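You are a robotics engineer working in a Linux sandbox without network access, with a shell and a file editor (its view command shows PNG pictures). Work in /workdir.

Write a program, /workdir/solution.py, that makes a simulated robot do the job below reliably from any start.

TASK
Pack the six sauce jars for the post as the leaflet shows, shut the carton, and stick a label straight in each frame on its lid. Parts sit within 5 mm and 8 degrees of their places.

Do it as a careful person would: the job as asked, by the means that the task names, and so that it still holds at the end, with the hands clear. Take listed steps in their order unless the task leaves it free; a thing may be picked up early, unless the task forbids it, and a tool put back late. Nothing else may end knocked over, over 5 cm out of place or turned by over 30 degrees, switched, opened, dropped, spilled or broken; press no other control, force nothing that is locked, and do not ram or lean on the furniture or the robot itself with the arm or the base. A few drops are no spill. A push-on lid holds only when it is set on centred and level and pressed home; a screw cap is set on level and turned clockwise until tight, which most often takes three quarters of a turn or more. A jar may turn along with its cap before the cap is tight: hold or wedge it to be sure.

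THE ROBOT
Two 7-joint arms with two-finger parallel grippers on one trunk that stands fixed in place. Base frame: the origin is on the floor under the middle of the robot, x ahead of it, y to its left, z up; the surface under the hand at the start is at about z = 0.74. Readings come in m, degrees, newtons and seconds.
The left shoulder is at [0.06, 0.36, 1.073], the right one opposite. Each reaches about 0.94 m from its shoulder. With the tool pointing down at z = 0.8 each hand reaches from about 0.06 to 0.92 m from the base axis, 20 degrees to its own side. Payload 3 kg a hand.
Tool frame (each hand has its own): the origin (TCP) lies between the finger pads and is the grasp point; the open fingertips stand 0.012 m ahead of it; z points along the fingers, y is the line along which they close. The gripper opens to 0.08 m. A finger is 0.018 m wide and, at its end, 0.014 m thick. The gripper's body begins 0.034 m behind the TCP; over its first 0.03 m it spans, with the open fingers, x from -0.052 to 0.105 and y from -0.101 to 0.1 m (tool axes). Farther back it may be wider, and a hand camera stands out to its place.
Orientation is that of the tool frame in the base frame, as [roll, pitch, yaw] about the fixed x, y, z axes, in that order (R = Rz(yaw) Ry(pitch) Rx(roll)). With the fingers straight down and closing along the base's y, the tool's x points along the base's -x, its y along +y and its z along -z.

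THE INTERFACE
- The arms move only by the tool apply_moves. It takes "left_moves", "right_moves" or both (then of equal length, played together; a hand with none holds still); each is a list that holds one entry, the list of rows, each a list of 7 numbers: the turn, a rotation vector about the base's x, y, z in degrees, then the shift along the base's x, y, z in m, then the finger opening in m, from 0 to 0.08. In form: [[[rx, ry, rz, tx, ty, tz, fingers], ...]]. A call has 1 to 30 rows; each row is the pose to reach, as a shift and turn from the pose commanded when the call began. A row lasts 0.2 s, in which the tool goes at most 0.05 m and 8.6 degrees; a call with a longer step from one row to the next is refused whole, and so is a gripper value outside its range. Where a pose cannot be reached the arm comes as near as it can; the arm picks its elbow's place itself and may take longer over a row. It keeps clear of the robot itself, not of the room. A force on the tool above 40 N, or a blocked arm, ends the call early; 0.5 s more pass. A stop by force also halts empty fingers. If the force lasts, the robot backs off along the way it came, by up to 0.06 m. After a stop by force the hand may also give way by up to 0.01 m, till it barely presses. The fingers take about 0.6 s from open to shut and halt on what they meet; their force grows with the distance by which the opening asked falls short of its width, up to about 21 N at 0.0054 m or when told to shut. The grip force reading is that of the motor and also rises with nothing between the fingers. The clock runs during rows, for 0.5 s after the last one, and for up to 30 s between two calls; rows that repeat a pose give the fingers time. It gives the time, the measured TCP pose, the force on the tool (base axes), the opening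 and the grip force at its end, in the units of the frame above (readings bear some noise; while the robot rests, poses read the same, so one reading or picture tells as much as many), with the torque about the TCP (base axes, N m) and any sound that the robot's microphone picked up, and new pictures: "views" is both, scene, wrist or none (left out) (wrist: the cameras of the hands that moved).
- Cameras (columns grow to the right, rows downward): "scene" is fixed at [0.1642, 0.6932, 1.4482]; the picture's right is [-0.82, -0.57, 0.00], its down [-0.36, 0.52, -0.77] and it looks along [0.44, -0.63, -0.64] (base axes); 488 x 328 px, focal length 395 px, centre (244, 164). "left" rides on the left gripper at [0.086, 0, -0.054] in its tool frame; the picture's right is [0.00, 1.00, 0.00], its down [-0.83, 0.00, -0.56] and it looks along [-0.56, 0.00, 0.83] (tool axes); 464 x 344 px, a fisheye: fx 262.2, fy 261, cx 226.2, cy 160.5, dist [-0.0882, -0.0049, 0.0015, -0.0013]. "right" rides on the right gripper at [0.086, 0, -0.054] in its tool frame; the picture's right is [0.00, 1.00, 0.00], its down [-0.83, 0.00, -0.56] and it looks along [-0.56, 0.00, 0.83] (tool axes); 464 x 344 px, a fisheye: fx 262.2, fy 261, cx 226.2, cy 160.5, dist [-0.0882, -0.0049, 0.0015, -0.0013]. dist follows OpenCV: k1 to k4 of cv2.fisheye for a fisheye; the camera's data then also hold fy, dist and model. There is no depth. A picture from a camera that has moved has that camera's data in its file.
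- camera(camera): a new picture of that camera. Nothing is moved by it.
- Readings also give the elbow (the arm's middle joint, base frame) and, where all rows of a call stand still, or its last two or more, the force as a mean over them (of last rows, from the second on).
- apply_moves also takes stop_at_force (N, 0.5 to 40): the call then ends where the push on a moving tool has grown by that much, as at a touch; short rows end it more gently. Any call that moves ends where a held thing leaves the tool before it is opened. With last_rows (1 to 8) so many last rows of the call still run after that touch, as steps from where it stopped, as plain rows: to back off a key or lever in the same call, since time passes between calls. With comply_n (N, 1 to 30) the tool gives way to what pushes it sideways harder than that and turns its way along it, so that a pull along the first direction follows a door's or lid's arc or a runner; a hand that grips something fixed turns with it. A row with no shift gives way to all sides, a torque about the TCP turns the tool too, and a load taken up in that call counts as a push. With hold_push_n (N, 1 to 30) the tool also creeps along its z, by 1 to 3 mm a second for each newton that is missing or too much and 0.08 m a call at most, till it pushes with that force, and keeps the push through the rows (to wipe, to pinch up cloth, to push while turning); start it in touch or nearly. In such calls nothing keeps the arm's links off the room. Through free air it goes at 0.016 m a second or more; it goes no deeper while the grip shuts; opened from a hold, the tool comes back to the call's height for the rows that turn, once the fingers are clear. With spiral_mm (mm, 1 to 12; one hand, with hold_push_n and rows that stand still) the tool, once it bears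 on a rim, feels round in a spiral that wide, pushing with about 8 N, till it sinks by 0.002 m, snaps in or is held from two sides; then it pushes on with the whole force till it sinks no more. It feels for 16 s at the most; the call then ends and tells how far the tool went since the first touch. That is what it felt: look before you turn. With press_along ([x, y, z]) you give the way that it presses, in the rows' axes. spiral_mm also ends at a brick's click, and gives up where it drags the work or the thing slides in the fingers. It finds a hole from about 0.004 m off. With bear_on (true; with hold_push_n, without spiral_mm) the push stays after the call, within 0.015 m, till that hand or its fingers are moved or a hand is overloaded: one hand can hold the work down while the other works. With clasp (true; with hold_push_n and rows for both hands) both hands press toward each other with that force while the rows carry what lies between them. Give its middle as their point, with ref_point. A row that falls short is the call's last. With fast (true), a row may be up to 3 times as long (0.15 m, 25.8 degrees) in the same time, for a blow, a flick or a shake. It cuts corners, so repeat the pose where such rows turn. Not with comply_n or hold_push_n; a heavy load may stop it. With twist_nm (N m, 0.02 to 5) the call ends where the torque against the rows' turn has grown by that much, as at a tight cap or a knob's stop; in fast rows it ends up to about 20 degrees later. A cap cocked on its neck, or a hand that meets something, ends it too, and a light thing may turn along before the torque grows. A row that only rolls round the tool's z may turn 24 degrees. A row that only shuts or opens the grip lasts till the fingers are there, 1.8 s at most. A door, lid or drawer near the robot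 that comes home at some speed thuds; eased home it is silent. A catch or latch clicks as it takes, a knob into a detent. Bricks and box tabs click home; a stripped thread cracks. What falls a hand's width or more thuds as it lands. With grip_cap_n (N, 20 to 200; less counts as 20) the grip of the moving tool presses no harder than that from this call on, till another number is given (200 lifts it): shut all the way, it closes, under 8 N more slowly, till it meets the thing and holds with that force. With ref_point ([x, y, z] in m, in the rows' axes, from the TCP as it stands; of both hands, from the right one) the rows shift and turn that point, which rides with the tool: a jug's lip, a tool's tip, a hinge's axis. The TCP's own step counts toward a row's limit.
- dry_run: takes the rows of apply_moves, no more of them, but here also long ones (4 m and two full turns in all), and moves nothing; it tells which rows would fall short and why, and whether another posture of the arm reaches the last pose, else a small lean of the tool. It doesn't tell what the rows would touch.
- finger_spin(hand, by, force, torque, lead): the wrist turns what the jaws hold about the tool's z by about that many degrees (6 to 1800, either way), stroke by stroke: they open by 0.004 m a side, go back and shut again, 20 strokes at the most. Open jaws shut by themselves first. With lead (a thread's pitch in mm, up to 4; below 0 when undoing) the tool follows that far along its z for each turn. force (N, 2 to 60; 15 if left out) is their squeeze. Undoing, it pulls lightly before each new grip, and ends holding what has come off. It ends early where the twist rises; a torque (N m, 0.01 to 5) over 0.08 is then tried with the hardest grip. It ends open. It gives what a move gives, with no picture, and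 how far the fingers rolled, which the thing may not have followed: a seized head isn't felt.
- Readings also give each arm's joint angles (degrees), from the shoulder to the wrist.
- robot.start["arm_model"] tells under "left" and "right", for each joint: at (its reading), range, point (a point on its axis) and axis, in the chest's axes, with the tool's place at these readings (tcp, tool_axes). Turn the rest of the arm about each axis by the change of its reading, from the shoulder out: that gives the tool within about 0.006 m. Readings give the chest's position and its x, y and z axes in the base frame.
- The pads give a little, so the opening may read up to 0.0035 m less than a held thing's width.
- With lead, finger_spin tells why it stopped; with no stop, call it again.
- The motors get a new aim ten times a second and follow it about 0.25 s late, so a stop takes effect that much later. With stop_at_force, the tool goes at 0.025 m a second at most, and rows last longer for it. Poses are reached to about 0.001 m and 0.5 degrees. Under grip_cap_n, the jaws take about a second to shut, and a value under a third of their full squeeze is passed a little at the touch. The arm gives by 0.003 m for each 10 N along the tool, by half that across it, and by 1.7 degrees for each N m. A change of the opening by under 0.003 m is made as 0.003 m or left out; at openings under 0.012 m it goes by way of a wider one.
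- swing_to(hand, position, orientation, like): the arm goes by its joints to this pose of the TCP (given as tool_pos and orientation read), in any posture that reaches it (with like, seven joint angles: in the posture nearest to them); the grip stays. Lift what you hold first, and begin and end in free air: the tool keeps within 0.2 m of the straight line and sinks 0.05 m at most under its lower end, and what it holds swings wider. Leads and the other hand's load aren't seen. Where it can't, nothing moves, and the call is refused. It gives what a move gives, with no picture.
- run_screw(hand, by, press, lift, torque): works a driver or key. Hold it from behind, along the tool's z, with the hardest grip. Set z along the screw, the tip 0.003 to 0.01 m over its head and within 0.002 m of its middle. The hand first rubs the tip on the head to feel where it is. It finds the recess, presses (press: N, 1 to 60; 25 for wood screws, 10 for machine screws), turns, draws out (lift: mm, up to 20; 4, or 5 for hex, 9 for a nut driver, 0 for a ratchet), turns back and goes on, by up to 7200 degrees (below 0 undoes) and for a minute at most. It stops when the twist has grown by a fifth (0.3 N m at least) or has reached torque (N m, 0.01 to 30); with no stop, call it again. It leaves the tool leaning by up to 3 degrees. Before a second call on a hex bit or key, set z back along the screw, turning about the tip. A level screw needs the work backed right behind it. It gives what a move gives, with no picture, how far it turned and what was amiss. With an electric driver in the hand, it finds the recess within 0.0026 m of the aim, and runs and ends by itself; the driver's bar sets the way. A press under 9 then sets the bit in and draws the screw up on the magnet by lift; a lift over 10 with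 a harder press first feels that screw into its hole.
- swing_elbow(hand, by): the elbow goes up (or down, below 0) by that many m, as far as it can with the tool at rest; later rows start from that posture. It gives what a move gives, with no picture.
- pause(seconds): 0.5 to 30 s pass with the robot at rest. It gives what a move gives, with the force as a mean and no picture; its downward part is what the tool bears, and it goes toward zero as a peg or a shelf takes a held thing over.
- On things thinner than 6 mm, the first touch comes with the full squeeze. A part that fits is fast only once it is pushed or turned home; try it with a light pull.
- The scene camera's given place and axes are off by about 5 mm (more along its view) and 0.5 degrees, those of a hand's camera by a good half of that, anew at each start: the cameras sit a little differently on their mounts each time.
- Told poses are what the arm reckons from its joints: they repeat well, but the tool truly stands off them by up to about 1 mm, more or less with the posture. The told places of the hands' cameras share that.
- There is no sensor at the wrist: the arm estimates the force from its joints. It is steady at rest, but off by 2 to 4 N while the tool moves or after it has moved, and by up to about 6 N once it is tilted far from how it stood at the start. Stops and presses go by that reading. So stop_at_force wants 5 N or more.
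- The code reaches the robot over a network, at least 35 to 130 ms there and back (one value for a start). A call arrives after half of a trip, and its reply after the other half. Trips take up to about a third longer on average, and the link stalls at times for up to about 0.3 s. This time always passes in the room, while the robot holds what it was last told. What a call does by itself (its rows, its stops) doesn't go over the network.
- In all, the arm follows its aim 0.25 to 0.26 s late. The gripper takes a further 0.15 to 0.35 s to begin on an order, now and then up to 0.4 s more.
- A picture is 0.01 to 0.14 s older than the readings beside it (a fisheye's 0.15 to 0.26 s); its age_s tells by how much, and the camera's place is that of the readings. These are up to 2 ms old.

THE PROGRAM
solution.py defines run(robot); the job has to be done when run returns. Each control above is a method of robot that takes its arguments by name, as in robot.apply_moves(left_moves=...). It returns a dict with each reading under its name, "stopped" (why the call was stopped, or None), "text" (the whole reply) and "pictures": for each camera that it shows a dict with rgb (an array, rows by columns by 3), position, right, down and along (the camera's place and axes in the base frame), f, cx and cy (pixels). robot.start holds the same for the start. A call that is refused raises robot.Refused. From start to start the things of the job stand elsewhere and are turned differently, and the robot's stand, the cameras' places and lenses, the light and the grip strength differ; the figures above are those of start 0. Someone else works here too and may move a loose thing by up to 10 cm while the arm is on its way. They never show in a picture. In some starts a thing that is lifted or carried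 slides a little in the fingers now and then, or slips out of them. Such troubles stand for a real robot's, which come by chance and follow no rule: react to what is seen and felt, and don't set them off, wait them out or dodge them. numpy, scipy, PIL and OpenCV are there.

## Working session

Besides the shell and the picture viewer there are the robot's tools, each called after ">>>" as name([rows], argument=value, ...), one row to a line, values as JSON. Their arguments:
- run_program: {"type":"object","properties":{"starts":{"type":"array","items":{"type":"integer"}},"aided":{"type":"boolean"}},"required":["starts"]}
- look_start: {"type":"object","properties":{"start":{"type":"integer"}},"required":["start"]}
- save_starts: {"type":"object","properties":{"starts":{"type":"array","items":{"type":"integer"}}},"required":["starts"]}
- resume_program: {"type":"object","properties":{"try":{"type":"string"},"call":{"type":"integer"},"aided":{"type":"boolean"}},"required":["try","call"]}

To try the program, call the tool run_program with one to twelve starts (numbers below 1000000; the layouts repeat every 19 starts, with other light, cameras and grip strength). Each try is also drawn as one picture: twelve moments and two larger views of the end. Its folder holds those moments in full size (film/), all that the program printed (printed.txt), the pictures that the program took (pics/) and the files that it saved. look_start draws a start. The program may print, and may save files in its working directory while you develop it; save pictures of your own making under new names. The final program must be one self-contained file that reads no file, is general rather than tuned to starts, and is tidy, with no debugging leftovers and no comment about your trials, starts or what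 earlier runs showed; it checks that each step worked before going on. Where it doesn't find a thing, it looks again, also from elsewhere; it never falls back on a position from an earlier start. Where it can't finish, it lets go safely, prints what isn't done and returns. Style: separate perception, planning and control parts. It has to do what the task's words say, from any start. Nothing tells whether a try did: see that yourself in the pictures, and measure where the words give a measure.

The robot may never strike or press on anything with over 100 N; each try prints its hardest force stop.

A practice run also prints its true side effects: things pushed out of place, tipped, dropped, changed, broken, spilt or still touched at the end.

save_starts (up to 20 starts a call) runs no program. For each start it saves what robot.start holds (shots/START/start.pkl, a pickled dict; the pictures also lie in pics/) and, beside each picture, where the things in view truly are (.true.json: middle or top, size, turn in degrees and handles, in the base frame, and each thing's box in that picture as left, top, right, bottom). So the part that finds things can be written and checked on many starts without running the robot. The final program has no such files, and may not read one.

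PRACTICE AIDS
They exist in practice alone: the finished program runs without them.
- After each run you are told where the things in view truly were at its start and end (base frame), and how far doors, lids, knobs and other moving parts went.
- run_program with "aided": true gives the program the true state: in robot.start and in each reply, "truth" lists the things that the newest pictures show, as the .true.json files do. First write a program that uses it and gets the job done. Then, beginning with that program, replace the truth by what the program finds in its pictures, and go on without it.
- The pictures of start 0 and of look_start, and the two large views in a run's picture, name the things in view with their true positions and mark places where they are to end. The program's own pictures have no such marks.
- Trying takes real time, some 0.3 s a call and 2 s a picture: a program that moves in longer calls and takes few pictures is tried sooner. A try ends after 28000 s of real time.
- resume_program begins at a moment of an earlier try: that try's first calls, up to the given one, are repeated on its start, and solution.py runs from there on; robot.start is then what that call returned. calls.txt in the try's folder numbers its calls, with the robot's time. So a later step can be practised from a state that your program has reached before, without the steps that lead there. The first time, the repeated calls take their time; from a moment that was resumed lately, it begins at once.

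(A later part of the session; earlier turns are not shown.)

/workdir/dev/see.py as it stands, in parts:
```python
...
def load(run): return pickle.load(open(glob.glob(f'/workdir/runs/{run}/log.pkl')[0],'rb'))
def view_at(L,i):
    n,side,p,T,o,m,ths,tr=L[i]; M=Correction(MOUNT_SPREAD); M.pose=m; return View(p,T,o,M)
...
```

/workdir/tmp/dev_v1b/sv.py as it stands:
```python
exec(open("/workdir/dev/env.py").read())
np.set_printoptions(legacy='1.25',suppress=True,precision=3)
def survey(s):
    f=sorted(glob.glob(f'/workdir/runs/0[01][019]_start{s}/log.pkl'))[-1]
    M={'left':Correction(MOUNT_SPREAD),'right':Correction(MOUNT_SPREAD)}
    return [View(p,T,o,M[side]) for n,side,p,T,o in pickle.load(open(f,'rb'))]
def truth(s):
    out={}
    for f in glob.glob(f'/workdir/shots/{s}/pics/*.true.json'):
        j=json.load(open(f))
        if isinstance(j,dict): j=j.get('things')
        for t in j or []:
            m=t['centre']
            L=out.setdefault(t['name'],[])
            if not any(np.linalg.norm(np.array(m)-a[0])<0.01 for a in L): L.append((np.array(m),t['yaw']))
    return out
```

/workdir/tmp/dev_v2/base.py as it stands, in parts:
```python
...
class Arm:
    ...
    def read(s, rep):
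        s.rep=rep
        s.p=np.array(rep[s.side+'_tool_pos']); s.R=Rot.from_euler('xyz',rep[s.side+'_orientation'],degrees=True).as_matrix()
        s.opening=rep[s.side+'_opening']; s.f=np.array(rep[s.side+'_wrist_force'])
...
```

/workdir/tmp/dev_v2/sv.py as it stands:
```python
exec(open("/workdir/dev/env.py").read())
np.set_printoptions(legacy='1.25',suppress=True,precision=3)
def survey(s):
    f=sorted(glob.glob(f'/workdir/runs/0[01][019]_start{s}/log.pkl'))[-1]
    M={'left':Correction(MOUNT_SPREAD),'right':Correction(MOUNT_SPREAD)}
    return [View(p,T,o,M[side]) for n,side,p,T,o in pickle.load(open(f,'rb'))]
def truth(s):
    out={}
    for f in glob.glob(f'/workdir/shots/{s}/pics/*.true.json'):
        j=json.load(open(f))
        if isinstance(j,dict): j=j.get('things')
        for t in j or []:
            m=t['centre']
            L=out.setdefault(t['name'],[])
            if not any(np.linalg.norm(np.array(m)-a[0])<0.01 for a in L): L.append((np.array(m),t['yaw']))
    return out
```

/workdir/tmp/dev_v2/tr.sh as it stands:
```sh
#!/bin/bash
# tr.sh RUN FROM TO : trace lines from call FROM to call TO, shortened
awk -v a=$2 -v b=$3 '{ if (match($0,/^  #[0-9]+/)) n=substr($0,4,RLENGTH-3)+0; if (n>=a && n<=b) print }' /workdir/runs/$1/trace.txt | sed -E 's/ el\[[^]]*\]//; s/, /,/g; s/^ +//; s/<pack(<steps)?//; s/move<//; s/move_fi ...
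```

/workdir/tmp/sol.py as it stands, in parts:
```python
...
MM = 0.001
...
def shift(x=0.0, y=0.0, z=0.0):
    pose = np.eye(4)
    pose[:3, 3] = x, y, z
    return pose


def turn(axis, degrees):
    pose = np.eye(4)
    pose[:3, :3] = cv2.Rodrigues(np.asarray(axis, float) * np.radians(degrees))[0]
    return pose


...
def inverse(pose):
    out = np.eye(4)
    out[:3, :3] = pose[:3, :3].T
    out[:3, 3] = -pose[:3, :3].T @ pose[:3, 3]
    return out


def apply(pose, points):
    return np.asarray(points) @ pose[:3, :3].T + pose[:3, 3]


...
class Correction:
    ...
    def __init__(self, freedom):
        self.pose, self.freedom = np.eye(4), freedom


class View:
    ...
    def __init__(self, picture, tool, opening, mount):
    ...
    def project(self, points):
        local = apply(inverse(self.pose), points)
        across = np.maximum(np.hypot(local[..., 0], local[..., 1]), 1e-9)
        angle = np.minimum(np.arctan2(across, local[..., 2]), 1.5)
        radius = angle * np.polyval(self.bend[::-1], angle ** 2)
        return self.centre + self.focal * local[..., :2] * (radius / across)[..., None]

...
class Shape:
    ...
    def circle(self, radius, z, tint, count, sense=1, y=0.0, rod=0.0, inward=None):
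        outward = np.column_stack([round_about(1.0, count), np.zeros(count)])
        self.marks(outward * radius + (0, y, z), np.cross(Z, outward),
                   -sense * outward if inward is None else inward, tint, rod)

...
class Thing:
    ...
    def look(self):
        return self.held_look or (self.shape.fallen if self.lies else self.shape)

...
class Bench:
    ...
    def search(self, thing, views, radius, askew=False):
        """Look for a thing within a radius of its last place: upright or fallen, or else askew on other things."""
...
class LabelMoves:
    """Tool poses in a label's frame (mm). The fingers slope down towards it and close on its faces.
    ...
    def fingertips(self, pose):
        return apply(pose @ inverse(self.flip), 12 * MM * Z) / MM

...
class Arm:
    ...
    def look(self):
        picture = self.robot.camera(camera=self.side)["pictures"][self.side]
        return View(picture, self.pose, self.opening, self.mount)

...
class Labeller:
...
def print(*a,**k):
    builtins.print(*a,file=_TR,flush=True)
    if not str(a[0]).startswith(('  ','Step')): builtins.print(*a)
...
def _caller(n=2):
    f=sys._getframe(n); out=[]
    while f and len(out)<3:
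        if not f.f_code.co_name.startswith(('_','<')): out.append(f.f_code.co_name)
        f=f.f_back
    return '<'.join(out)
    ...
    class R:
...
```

View /workdir/tmp/a.png

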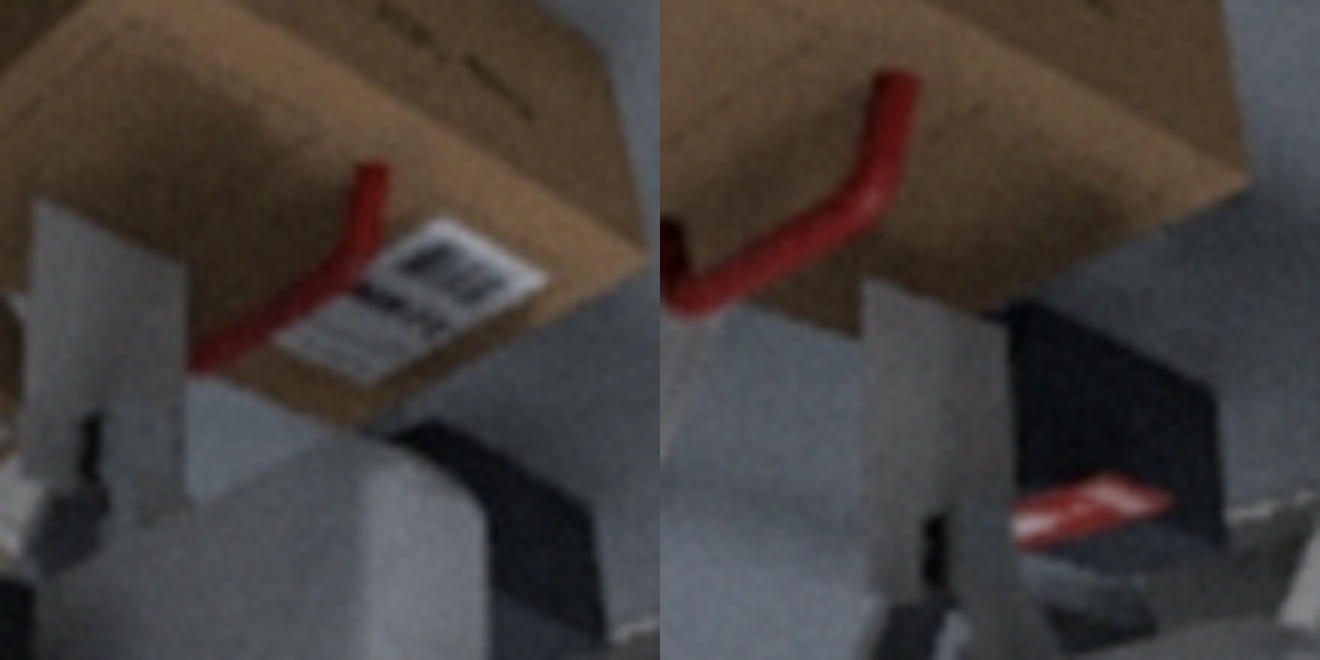

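```bash
cd /workdir; cat > tmp/z2.py <<'E'
import sys
sys.argv=['x']
exec(open('dev/see.py').read())
out=[]
for run,i,j,c in (('047_start169',169,170,(250,170)),('047_start169',162,163,(250,170)),('047_start169',168,170,(235,160)),('047_start169',161,163,(235,160))):
    L=load(run); v=view_at(L,i)
    im=L[i][2]['rgb'].copy()
    k=5
    big=cv2.resize(np.clip(im.astype(float)*1.5,0,255).astype(np.uint8),None,fx=k,fy=k,interpolation=cv2.INTER_CUBIC)
    side=L[i-1 if L[i][1]=='r' and 'watch' in L[i][0] else i]
    tool=side[3]
    print(L[i][0],L[i][1],[t for t in (L[i][7] or []) if 'label' in t['name']])
    out.append(big)
E
python3 tmp/z2.py; grep -n "def project" -A14 dev/p1_view.py; grep -n "def label_shape" -A22 dev/p2_things.py
```

```text
watch<views<locate_parcel right []
watch<views<locate_parcel right []
views<locate_parcel<aim left []
views<locate_parcel<aim left []
116:    def project(self, points):
117-        local = apply(inverse(self.pose), points)
118-        across = np.maximum(np.hypot(local[..., 0], local[..., 1]), 1e-9)
119-        angle = np.minimum(np.arctan2(across, local[..., 2]), 1.5)
120-        radius = angle * np.polyval(self.bend[::-1], angle ** 2)
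121-        return self.centre + self.focal * local[..., :2] * (radius / across)[..., None]
122-
123-    def rays(self, pixels):
124-        flat = (np.asarray(pixels, float) - self.centre) / self.focal
125-        radius = np.maximum(np.linalg.norm(flat, axis=-1), 1e-9)
126-        angles = np.linspace(0, 1.5, 300)
127-        angle = np.interp(radius, angles * np.polyval(self.bend[::-1], angles ** 2), angles)
128-        local = np.concatenate([flat * (np.sin(angle) / radius)[..., None], np.cos(angle)[..., None]], axis=-1)
129-        return local @ self.pose[:3, :3].T
130-
144:def label_shape(name, hue):
145-    shape = Shape(name, 180, held_tint="light|dark|red")
146-    shape.rectangle(25, 40, 0, "light" if hue == "white" else "red", (20, 16))
147-    shape.box((-25, 25), (-40, 40), (-0.2, 0))
148-    shape.patch(hue, 1.0, 0, border(20, 35))
149-    shape.patch(hue, -0.8, 0, border(31, 46))
150-    return shape
151-
152-
153-def feeder_shape():
154-    """The dark block on which the labels wait; the origin is midway between them."""
155-    shape = Shape("label feeder", 360)
156-    for label, offset in FEEDER_SPOTS:
157-        shape.include(label, offset)
158-    shape.box((-76, 76), (-13, 50), (0, 85))
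159-    shape.patch("red", 0.7, 86, border(20, 35) + (40, 0))
160-    shape.patch("red", -0.5, 86, border(31, 46) + (40, 0))
161-    shape.patch("white", 0.4, 86, border(20, 35) - (40, 0))
162-    shape.patch("white", -0.6, 85, area((-9, 9), (-8, 40)), area((-66, 66), (45, 45)))
163-    return shape
164-
165-
166-def leaflet_shape():
```

```bash
cd /workdir; cat > tmp/z2.py <<'E'
import sys
sys.argv=['x']
exec(open('dev/see.py').read())
out=[]
for run,i,w,sl in (('047_start169',169,168,(-1,-8.5,0.6)),('047_start169',162,161,(-0.9,-7.7,-0.4)),('047_start169',168,168,(-1,-8.5,0.6)),('047_start169',161,161,(-0.9,-7.7,-0.4))):
    L=load(run); v=view_at(L,i)
    im=L[i][2]['rgb'].copy(); k=5
    big=cv2.resize(np.clip(im.astype(float)*1.5,0,255).astype(np.uint8),None,fx=k,fy=k,interpolation=cv2.INTER_CUBIC)
    tool=L[w][3]
    lab=[p for n,p,*f in L[w][6] if 'label' in n and np.linalg.norm(p[:3,3]-tool[:3,3])<0.06][0]
    pinch=inverse(tool)@lab
    for s,col in (((0,0,0),(0,255,0)),(sl,(255,0,0))):
        P=tool@shift(s[0]*MM,0,s[1]*MM)@turn(Y,s[2])@pinch
        pts=np.array([(x,y,0) for x in (-25,25) for y in np.linspace(-40,40,10)]+[(x,y,0) for y in (-40,40) for x in np.linspace(-25,25,8)])*MM
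        px=v.project(apply(P,pts))
        for p in px: cv2.circle(big,tuple(((p+0.5)*k).astype(int).tolist()),2,col,-1)
    c=((px.mean(0))*k).astype(int)
    big=np.pad(big,((400,400),(400,400),(0,0)))
    out.append(big[c[1]+400-330:c[1]+400+330,c[0]+400-230:c[0]+400+230][::-1,::-1])
cv2.imwrite('tmp/a.png',np.hstack(out)[:,:,::-1])
E
python3 tmp/z2.py
```

```text
(no output)
```

View /workdir/tmp/a.png

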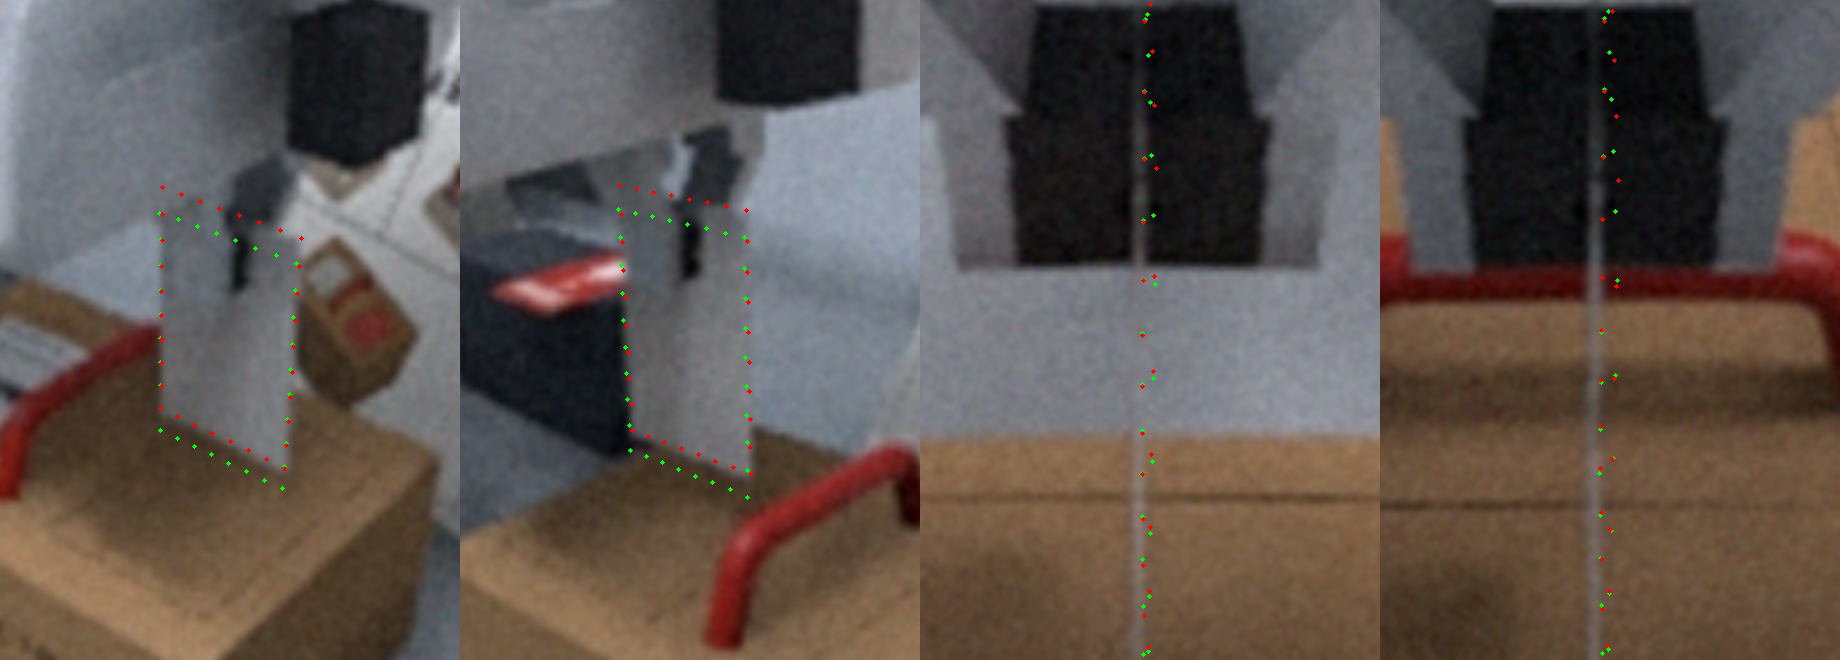

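```bash
cd /workdir; cat dev/xl.py; cat dev/xl2.py; cat dev/build.sh; cat dev/lab.sh dev/lb.sh; dev/tr.sh 047_start169 556 575 200
```

```text
def leaflet_steps(hands, flaws):
    bench, packer, labeller = hands.bench, Packer(hands), Labeller(hands)
    yield "finding the things"
    hands.take_stock()
    for side in reversed(SIDES):
        hands.calibrate(side)
    yield "the lid"
    packer.pack(LID, [Seat(bench.parcel, LID_SEAT)])
    for shape, offset in LABEL_FRAMES:
        yield f"the {shape.name}"
        if not labeller.stick(shape, Seat(bench.parcel, offset)):
            flaws.append(f"the {shape.name} is not seen straight in its frame")


_play1=Arm._play
def _play2(self,poses,openings,**kw):
    c=_caller()
    _play1(self,poses,openings,**kw)
    if 'let_go' in c: self.look()
Arm._play=_play2
def leaflet_steps(hands, flaws):
    bench, labeller = hands.bench, Labeller(hands)
    yield "restore"
    restore(hands)
    for a in hands.arms.values(): a.aim=a.pose
    arm=hands.busy; label=bench.one(FRAGILE); moves=LabelMoves('left',70,0); arm.asked=0.0
    assert arm.take(label,moves.grip,PINCHED_LABEL)
    frame=Seat(bench.parcel,LABEL_FRAMES[1][1])
    labeller.lay(frame,moves); labeller.let_go(frame,moves); print('straight',labeller.press_on(label,frame,moves))
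#!/bin/bash
cd /workdir
cat dev/p0_geom.py dev/p1_view.py dev/p2_things.py dev/p2b_bench.py dev/p3_plan.py dev/p4_control.py dev/p5_job.py > tmp/sol.py
for f in "$@"; do cat dev/$f.py >> tmp/sol.py; done
python3 -c "compile(open('tmp/sol.py').read(),'s','exec')" && cp tmp/sol.py solution.py && wc -l solution.py
#!/bin/bash
# lab.sh RUN : the label part of a trace
n=$(grep -m1 "stick address" /workdir/runs/$1/trace.txt | awk '{print $4}' | tr -d :)
/workdir/dev/tr.sh $1 $n 9999 ${2:-170} | grep -v "press_on<stick n\|travel<\|set_fingers<lay\|fit_pair lid"
#!/bin/bash
# lb.sh RUN... : label results in brief
for r in "$@"; do echo "== $r"; /workdir/dev/tr.sh $r 0 9999 400 | grep -E "fit_pair (add|frag)|slide (add|frag)|confirm label|confirm (add|frag).*831\.|Setback|Not done|(lay|let_go)<.*stopped|miss<|confirm lid.*moved" | awk '/confirm lid/{match($0,/moved \[[^]]*\]/); m=substr($0,RSTART+7,RLENGTH-8); split(m,a," "); if (a[1]^2+a[2]^2>1) print "   lid moved",m; next} {print}' | sed -E 's/ e\[.*F/ F/; s/\["stopped.*/STOP/; s/ -> True//; /PIC/d; s/(confirm [^[]*)\[[^]]*\]/\1/; s/(fit_pair [^[]*)\[[^]]*\] moved \[[^]]*\]/\1/' | cut -c1-130; done
#556 t1289.9 r travel<post_watcher n14 [461.1 -147.2 1017.3 | 180 28.9 -130.1] e[0.4,-0.7,0.3] F[-1.8,0.6,1.1] op0.0798 gf0.1 
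#557 PIC 161 l views<locate_parcel<aim
confirm lid -> True sup 0.78/252 [618.7 9.0 764.0 | 0 0 -81.1] moved [0 0.7 0 | 0 0 -0.1]
fit_pair address label -> True sup 0.90/52 [609.5 61.6 893.9 | -89.6 -0.6 -81.0] moved [1.1 -7.7 0.1 | 0 -0.1 -0.4]
fit_pair lid -> True sup 0.77/256 [618.6 8.9 764.0 | 0 0 -81.1]
slide address label [-0.9 0.1 -7.7 | 0 -0.4 -0.1]
#559 t1292.2 l lay<stick n6 [626.1 66.1 913.1 | 160.1 -0.4 98.9] e[0.4,-0.6,0.2] F[1.8,0,1.0] op0.0004 gf27.8 
#560 t1298.3 l lay<stick n27 [592.9 61.9 856.0 | 160.1 -0.4 98.8] e[0.1,0.4,-0.3] F[1.8,0,2.2] op0.0004 gf28.4 
#561 t1300.9 l lay<stick n10 [591.0 61.5 849.1 | 160.0 -0.5 99.0] e[-0.1,0.3,0] F[3.0,1.8,1.9] op0.0004 gf27.8 
#562 t1301.7 l let_go<stick n1 [591.1 61.5 849.1 | 160.0 -0.5 98.9] e[0,0.2,0] F[3.1,1.0,1.9] op0.0004 gf28.6 
#563 t1304.2 l set_fingers<let_go<stick n3 [595.0 62.6 851.1 | 160.1 -0.5 98.9] e[0.3,0.5,0.1] F[3.0,0.8,-1.3] op0.008 gf0.0 
#564 t1305.9 l set_fingers<let_go<stick n3 [603.3 63.4 853.7 | 160.1 -0.4 99.0] e[0.2,0,-0.3] F[0.2,-0.1,-0.5] op0.0258 gf0.1 
#565 t1312.2 l let_go<stick n30 [598.1 62.9 846.0 | -176.2 -0.3 98.9] e[0.3,0.2,5.0] F[0.9,-0.3,-0.8] op0.0258 gf0.2 ["stopped in row 29 (left hand): the force on the tool changed by as much as was as
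#566 t1313.5 l let_go<stick n3 [598.2 62.9 845.7 | -176.4 -0.3 98.9] e[0.1,0,1.2] F[-0.7,0.7,3.0] op0.0256 gf0.1 
#567 t1315.3 l set_fingers<let_go<stick n3 [596.1 62.8 845.9 | -176.7 -0.2 98.9] e[-0.1,0.2,0.9] F[3.6,0.2,1.7] op0.0302 gf1.2 
#568 t1316.5 l set_fingers<let_go<stick n3 [594.5 62.5 846.2 | -176.5 -0.4 99.0] e[0.3,0.2,0.8] F[2.7,0.3,2.5] op0.0344 gf0.7 
#569 t1317.8 l set_fingers<let_go<stick n3 [592.6 62.6 846.2 | -176.5 0 98.9] e[0.3,0.5,0.4] F[4.0,-1.1,1.6] op0.0388 gf0.4 
#570 t1319.4 l set_fingers<let_go<stick n3 [590.2 61.9 846.3 | -176.5 -0.4 99.0] e[-0.2,0,0.3] F[1.7,1.4,1.7] op0.0428 gf0.3 
#571 t1320.6 l set_fingers<let_go<stick n3 [589.3 61.3 846.2 | -176.8 -0.4 99.1] e[0.9,-0.3,0] F[3.2,1.1,1.9] op0.046 gf1.4 
#572 t1324.1 l let_go<stick n14 [588.7 61.4 934.5 | -176.5 -0.3 99.0] e[-0.6,0.1,-1.7] F[1.3,0.4,-2.4] op0.0456 gf0.1 
#573 t1325.7 l set_fingers<let_go<stick n2 [588.7 61.3 934.5 | -176.5 -0.3 99.0] e[-0.4,0,-1.2] F[1.3,0.4,-2.3] op0.0 gf21.0 
#574 PIC 163 l views<locate_parcel<press_on
confirm lid -> True sup 0.80/257 [616.3 8.6 764.0 | 0 0 -79.9] moved [-0.1 -2.4 0 | 0 0.0 1.1]
```

```bash
cd /workdir; cat > tmp/labstat.py <<'E'
import re,glob,sys
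import numpy as np
from scipy.spatial.transform import Rotation as R
for f in sorted(glob.glob('runs/'+(sys.argv[1] if len(sys.argv)>1 else '0[2-9][0-9]')+'_start*/trace.txt')):
    t=open(f).read().split('\n')
    cur=None
    for i,l in enumerate(t):
        m=re.match(r'\s+slide (\w+) label \[(.*)\|',l)
        if m:
            cur=[f.split('/')[1],m.group(1),m.group(2)]
            for j in range(i,0,-1):
                if t[j].startswith('  #') and 'pinch_tab' in t[j]:
                    e=[float(v) for v in re.search(r'\| ([^]]*)\]',t[j]).group(1).split()]
                    z=R.from_euler('xyz',e,degrees=True).as_matrix()
                    cur.append(re.search(r' ([lr]) ',t[j]).group(1)); cur.append('slope %.0f'%np.degrees(np.arccos(abs(z[2,1])))); break
            for j in range(i,len(t)):
                if 'move<lay<' in t[j] and t[j].startswith('  #'): last=t[j]
                if 'let_go<' in t[j]: break
            try:
                cur.append(re.search(r'n\d+ \[([^|]*)\|',last).group(1).split()[2]); cur.append('STOP' if 'stopped' in last else '')
            except Exception: pass
        m=re.match(r'\s+confirm (\w+) label.* 83\d\.\d \|.*moved \[(.*)\]',l)
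        if m and cur:
            print(*cur,'=>',m.group(2)); cur=None
E
python3 tmp/labstat.py | sort -k5 -n > tmp/ls.txt; wc -l tmp/ls.txt; head -40 tmp/ls.txt | cut -c1-150; awk '{k=$7 $8; n[k]++; if ($5<-4) d[k]++} END{for (k in n) print k,n[k],d[k]}' tmp/ls.txt
```

```text
96 tmp/ls.txt
047_start169 fragile -1.0 0.1 -8.5  l slope 65 848.8  => -1.1 9.0 0.0 | 0.0 -0.0 -0.1
025_start13 address -1.1 0.1 -7.8  849.3  => -0.1 -2.6 0.0 | -0.0 0.0 0.0] TRUE-est [0.2, -0.3, -0.2
026_start13 address -1.1 0.1 -7.8  849.2  => -0.3 -0.3 0.0 | 0.0 -0.0 0.4] TRUE-est [0.6, -0.3, -0.2
037_start52 fragile -1.7 0.2 -7.7  l slope 60 849.3  => -1.3 0.7 0.0 | 0.0 0.0 -0.1
047_start169 address -0.9 0.1 -7.7  l slope 65 849.1  => -1.1 -1.9 0.0 | 0.0 -0.0 -0.1
031_start13 address -2.4 0.1 -7.4  849.3  => -0.9 -0.5 0.0 | 0.0 -0.0 -0.1] TRUE-est [0.4, -0.1, -0.2
037_start52 address -0.7 0.0 -7.4  l slope 60 849.0  => -0.3 -0.2 0.0 | 0.0 -0.0 -0.1
021_start23 address -1.9 0.0 -7.2  l slope 60 935.0  => 1.5 5.9 0.0 | -0.0 -0.0 -2.4
032_start53 address -0.3 0.0 -7.2  l slope 60 849.0  => -0.1 0.4 0.0 | -0.0 -0.0 -0.2
032_start53 fragile -1.1 0.1 -7.2  l slope 60 849.6  => -0.3 0.9 0.0 | 0.0 0.0 -0.0
040_start109 fragile -1.3 0.2 -7.2  l slope 60 848.9  => 0.7 -0.0 0.0 | -0.0 0.0 -0.0
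040_start107 fragile -1.9 0.0 -7.0  l slope 60 849.3  => -0.3 1.8 0.0 | 0.0 0.0 -0.0
047_start161 address -1.6 0.1 -6.9  l slope 60 849.2  => -1.2 0.8 0.0 | 0.0 -0.0 -0.1
031_start13 fragile -2.4 0.1 -6.8  l slope 60 850.9  => 0.2 0.6 0.0 | 0.0 0.0 -0.6] TRUE-est [0.5, 0.2, -0.2
027_start29 fragile -1.5 0.0 -6.7  l slope 60 850.4  => -0.4 0.0 0.0 | 0.0 -0.0 0.2
028_start30 fragile -1.2 0.0 -6.6  l slope 60 849.3  => 0.9 -0.6 0.0 | -0.0 0.0 -0.4
032_start47 fragile 0.3 0.0 -6.6  l slope 60 849.3  => 0.4 -0.7 0.0 | 0.0 0.0 -0.4
040_start104 address -0.7 0.0 -6.5  l slope 60 848.6  => 0.0 0.9 0.0 | -0.0 0.0 0.2
047_start157 fragile -0.8 0.0 -6.2  l slope 60 849.4  => -0.1 0.3 0.0 | 0.0 0.0 -0.0
040_start100 address -1.1 0.0 -5.7  l slope 60 848.7  => -1.4 -0.8 0.0 | -0.0 -0.0 0.3
047_start165 fragile -1.5 0.1 -5.6  l slope 60 851.0  => 0.8 -1.0 0.0 | 0.0 -0.0 0.4
027_start28 address -0.3 0.0 -5.4  l slope 60 849.4  => -0.2 -0.5 0.0 | 0.0 -0.0 0.3
027_start30 address -1.2 0.0 -5.3  l slope 60 848.8  => -0.8 -0.1 0.0 | -0.0 -0.0 -0.2
027_start2 fragile 1.8 -0.0 -5.0  l slope 60 849.2  => 0.5 -0.8 0.0 | 0.0 -0.0 0.5
021_start25 fragile -0.4 0.1 -4.8  l slope 60 934.0  => -1.7 1.9 0.0 | -0.0 -0.0 0.8
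022_start13 fragile -0.9 0.0 -3.8  l slope 60 852.4  => 0.7 -7.1 0.0 | -0.0 -0.0 -0.7] TRUE-est [0.7, -0.4, -0.2
047_start165 address 0.7 0.0 -3.3  l slope 60 850.5 STOP => 0.3 -1.1 0.0 | 0.0 -0.0 0.9
040_start102 fragile -0.8 0.0 -3.1  l slope 60 851.3  => 0.1 1.4 0.0 | 0.0 0.0 0.2
027_start8 fragile 0.1 -0.0 -2.2  l slope 60 851.6  => 0.6 -0.2 0.0 | 0.0 0.0 -0.2
046_start147 address -0.9 0.0 -2.2  l slope 60 852.2 STOP => -0.5 1.0 0.0 | 0.0 -0.0 0.4
047_start163 fragile -0.7 0.0 -1.6  l slope 60 853.7 STOP => -1.9 2.8 0.0 | 0.0 -0.0 0.3
032_start48 fragile -1.1 0.0 -1.5  l slope 60 853.6 STOP => -0.3 2.5 0.0 | 0.0 -0.0 -0.2
030_start30 fragile -0.2 -0.0 -1.4  853.1 STOP => 0.1 0.9 0.0 | 0.0 0.0 -0.1
032_start49 fragile -1.2 0.0 -1.4  l slope 60 853.3 STOP => -0.8 1.5 0.0 | 0.0 -0.0 0.1
040_start116 fragile -0.7 0.0 -1.3  l slope 60 851.8  => 1.0 0.6 0.0 | 0.0 -0.0 0.2
046_start138 fragile -1.0 0.0 -1.3  l slope 60 852.3  => 0.1 1.9 0.0 | 0.0 0.0 -0.1
021_start35 fragile -0.6 0.0 -1.2  l slope 60 936.4  => -1.6 0.5 0.0 | 0.0 0.0 0.2
027_start30 fragile 0.6 -0.1 -1.2  l slope 60 852.5  => 0.0 0.0 0.0 | 0.0 0.0 0.0
037_start55 fragile -1.6 0.0 -1.1  l slope 60 853.0 STOP => -1.0 1.5 0.0 | -0.0 -0.0 -0.1
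040_start115 fragile 0.0 0.0 -1.1  l slope 55 853.3 STOP => 0.6 1.7 0.0 | -0.0 -0.0 -0.5
=>-0.1 1 1
-0.3-3.4 1 
=>-0.3 2 1
slope60 84 20
STOP=> 1 
=>-0.9 1 1
slope55 4 
slope65 2 2
```

```bash
cd /workdir; cat > dev/xv.py <<'E'

import os,re
_START=int(re.search(r'start(\d+)',os.getcwd()).group(1)) if re.search(r'start(\d+)',os.getcwd()) else -1
print('  cwd',os.getcwd(),_START)
_VAR={}
_run1=run
def run(robot):
    p=robot.start['left_tool_pos']; key=tuple(np.round(p,3))
    print('  key',key)
    _run1(robot)
E
ls shots | head -50 | tr '\n' ' '; head -3 runs/047_start169/calls.txt | cut -c1-200; ls runs/047_start169; head -30 runs/047_start169/trace.txt | cut -c1-200
```

```text
0 1 10 11 12 13 14 15 16 17 18 2 3 4 5 6 7 8 9 1 2.2 s apply_moves
2 4.8 s apply_moves
3 4.9 s camera
calls.txt
film
film.png
log.pkl
pics
printed.txt
solution.py
states.pkl
trace.txt
  PLAN dict_values([{np.int64(3), np.int64(4)}, {np.int64(1), np.int64(6)}]) dict_values([6, 4]) False
Step: finding the things.
  #1 t2.2 r move<travel<use n8 [419.8 -459.9 1039.9 | 180.0 0.0 180.0] e[-0.2, 0.1, -0.1] F[-1.8, 0.1, 0.5] op0.08 gf0.0 el[-8, -29, -8, 152, -4, 57, -12] 
  #2 t4.8 l move<travel<sweep n10 [429.9 250.2 1044.5 | -180.0 -9.9 -179.9] e[-0.1, 0.2, -0.5] F[1.0, -1.0, -1.4] op0.08 gf0.0 el[10, -21, 5, 143, 5, 68, 13] 
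  #3 PIC 0 l sweep<take_stock<leaflet_steps
  #4 t7.6 l move<travel<sweep n10 [579.6 99.6 1044.8 | -179.9 -5.1 179.9] e[-0.4, -0.4, -0.2] F[-0.1, -0.5, -2.0] op0.08 gf0.1 el[15, 10, 12, 109, 0, 66, 26] 
  #5 PIC 1 l sweep<take_stock<leaflet_steps
  #6 t10.2 l move<travel<sweep n9 [719.8 340.0 1045.2 | 179.9 0.1 179.8] e[-0.2, 0.0, 0.2] F[0.7, -0.7, 0.1] op0.08 gf0.1 el[0, 21, 2, 94, -1, 65, 2] 
  #7 PIC 2 l sweep<take_stock<leaflet_steps
  #8 t13.6 l move<travel<use n13 [420.0 499.4 1039.8 | 179.8 0.1 179.8] e[0.0, -0.6, -0.2] F[0.7, 0.3, 0.2] op0.08 gf0.1 el[-12, -27, -9, 150, -5, 56, -17] 
  #9 t14.4 r move<travel<sweep n1 [419.7 -460.3 1040.0 | 180.0 0.0 180.0] e[-0.3, -0.3, 0.0] F[0.0, -0.6, 0.1] op0.08 gf0.0 el[-8, -29, -8, 152, -4, 57, -12] 
  #10 t17.5 r move<travel<sweep n12 [410.0 -179.7 1044.9 | 180.0 -10.2 180.0] e[0.0, 0.3, -0.1] F[-0.9, -0.9, -0.1] op0.08 gf0.0 el[9, -20, 16, 142, 10, 68, 18] 
  #11 PIC 3 r sweep<take_stock<leaflet_steps
  #12 t20.3 r move<travel<sweep n10 [720.1 -200.7 1045.3 | -179.9 0.2 179.9] e[0.1, -0.7, 0.3] F[-0.9, -0.5, 0.4] op0.08 gf0.0 el[5, 25, 11, 89, -5, 67, 17] 
  #13 PIC 4 r sweep<take_stock<leaflet_steps
  #14 t22.5 r move<travel<sweep n7 [559.8 -299.9 1044.8 | -179.9 -4.9 -179.9] e[-0.2, 0.1, -0.2] F[0.3, -0.5, 0.7] op0.08 gf0.1 el[-2, -3, 8, 125, 1, 63, 6] 
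  #15 PIC 5 r sweep<take_stock<leaflet_steps
    stock lid 0.91 [588.7 253.7 740.0 | -0.0 0.0 -90.6]
    stock carton 0.91 [610.4 3.5 740.0 | -0.0 0.0 -82.1]
    stock foam pad 1.00 [407.1 25.8 740.0 | 0.0 -0.0 68.6]
    stock rack 0.75 [424.1 295.1 740.0 | -0.0 0.0 -100.0]
    stock label feeder 1.00 [724.0 343.8 740.0 | 0.0 0.0 -86.9]
    stock leaflet 0.00 [755.0 -50.0 740.0 | 0.0 0.0 -93.0]
    stock net sleeve 0.79 [346.6 -163.4 740.0 | -0.0 0.0 0.0]
    stock net sleeve 0.78 [367.1 -247.6 740.0 | -0.0 0.0 0.0]
    stock net sleeve 0.86 [450.8 -327.4 740.0 | 0.0 0.0 0.0]
    stock net sleeve 0.89 [367.4 -331.6 740.0 | 0.0 0.0 0.0]
    stock net sleeve 0.83 [455.3 -232.2 740.0 | 0.0 0.0 0.0]
    stock net sleeve 0.83 [458.2 -133.8 740.0 | 0.0 0.0 0.0]
    stock sauce jar 0.86 [674.4 -320.5 740.0 | -0.0 -0.0 0.0]
```

```bash
cd /workdir; cat > dev/xv.py <<'E'

_VAR={'k':0}
_run1=run
def run(robot):
    _VAR['k']=int(round(robot.start['left_tool_pos'][0]*1e4))
    _run1(robot)
_plan0=plan_label
def plan_label(label,frame,others):
    m=_plan0(label,frame,others)
    return LabelMoves(m.side,65,m.skew) if m.slope>=60 else m
_stick0=Labeller.stick
def _stick(self,shape,frame):
    _VAR['k']+=1; _VAR['v']='ABC'[_VAR['k']%3]
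    LabelMoves.BITE=-1.5 if _VAR['v']=='B' else 2.5
    print('  VARIANT',_VAR['v'],shape.name)
    return _stick0(self,shape,frame)
Labeller.stick=_stick
_aim0=Labeller.aim
def _aim(self,frame,moves):
    slide=_aim0(self,frame,moves)
    if _VAR['v']=='C':
        free=moves.THIRD-(moves.fingertips(inverse(self.hands.busy.grip))[1]+moves.HALF)
        s=next((s for s in range(70,88) if free*np.sin(np.radians(s))-14*np.cos(np.radians(s))>moves.HOVER+1),88)
        moves.__init__(moves.side,s,moves.skew); print('  steeper',free,s)
    return slide
Labeller.aim=_aim
_play1=Arm._play
def _play2(self,poses,openings,**kw):
    c=_caller()
    _play1(self,poses,openings,**kw)
    if 'lay' in c and 'aim' not in c or ('let_go' in c and self.asked<0.032 and self.asked>0) or ('pinch_tab' in c and (self.asked>0.04 or 0.015<self.asked<0.02 or self.asked==0)): self.look()
Arm._play=_play2
E
python3 - <<'E'
import re
s=open('/workdir/dev/xl.py').read(); print(s[:50])
E
dev/build.sh tail xl xv
```

```text
def leaflet_steps(hands, flaws):
    bench, pack
2188 solution.py
```

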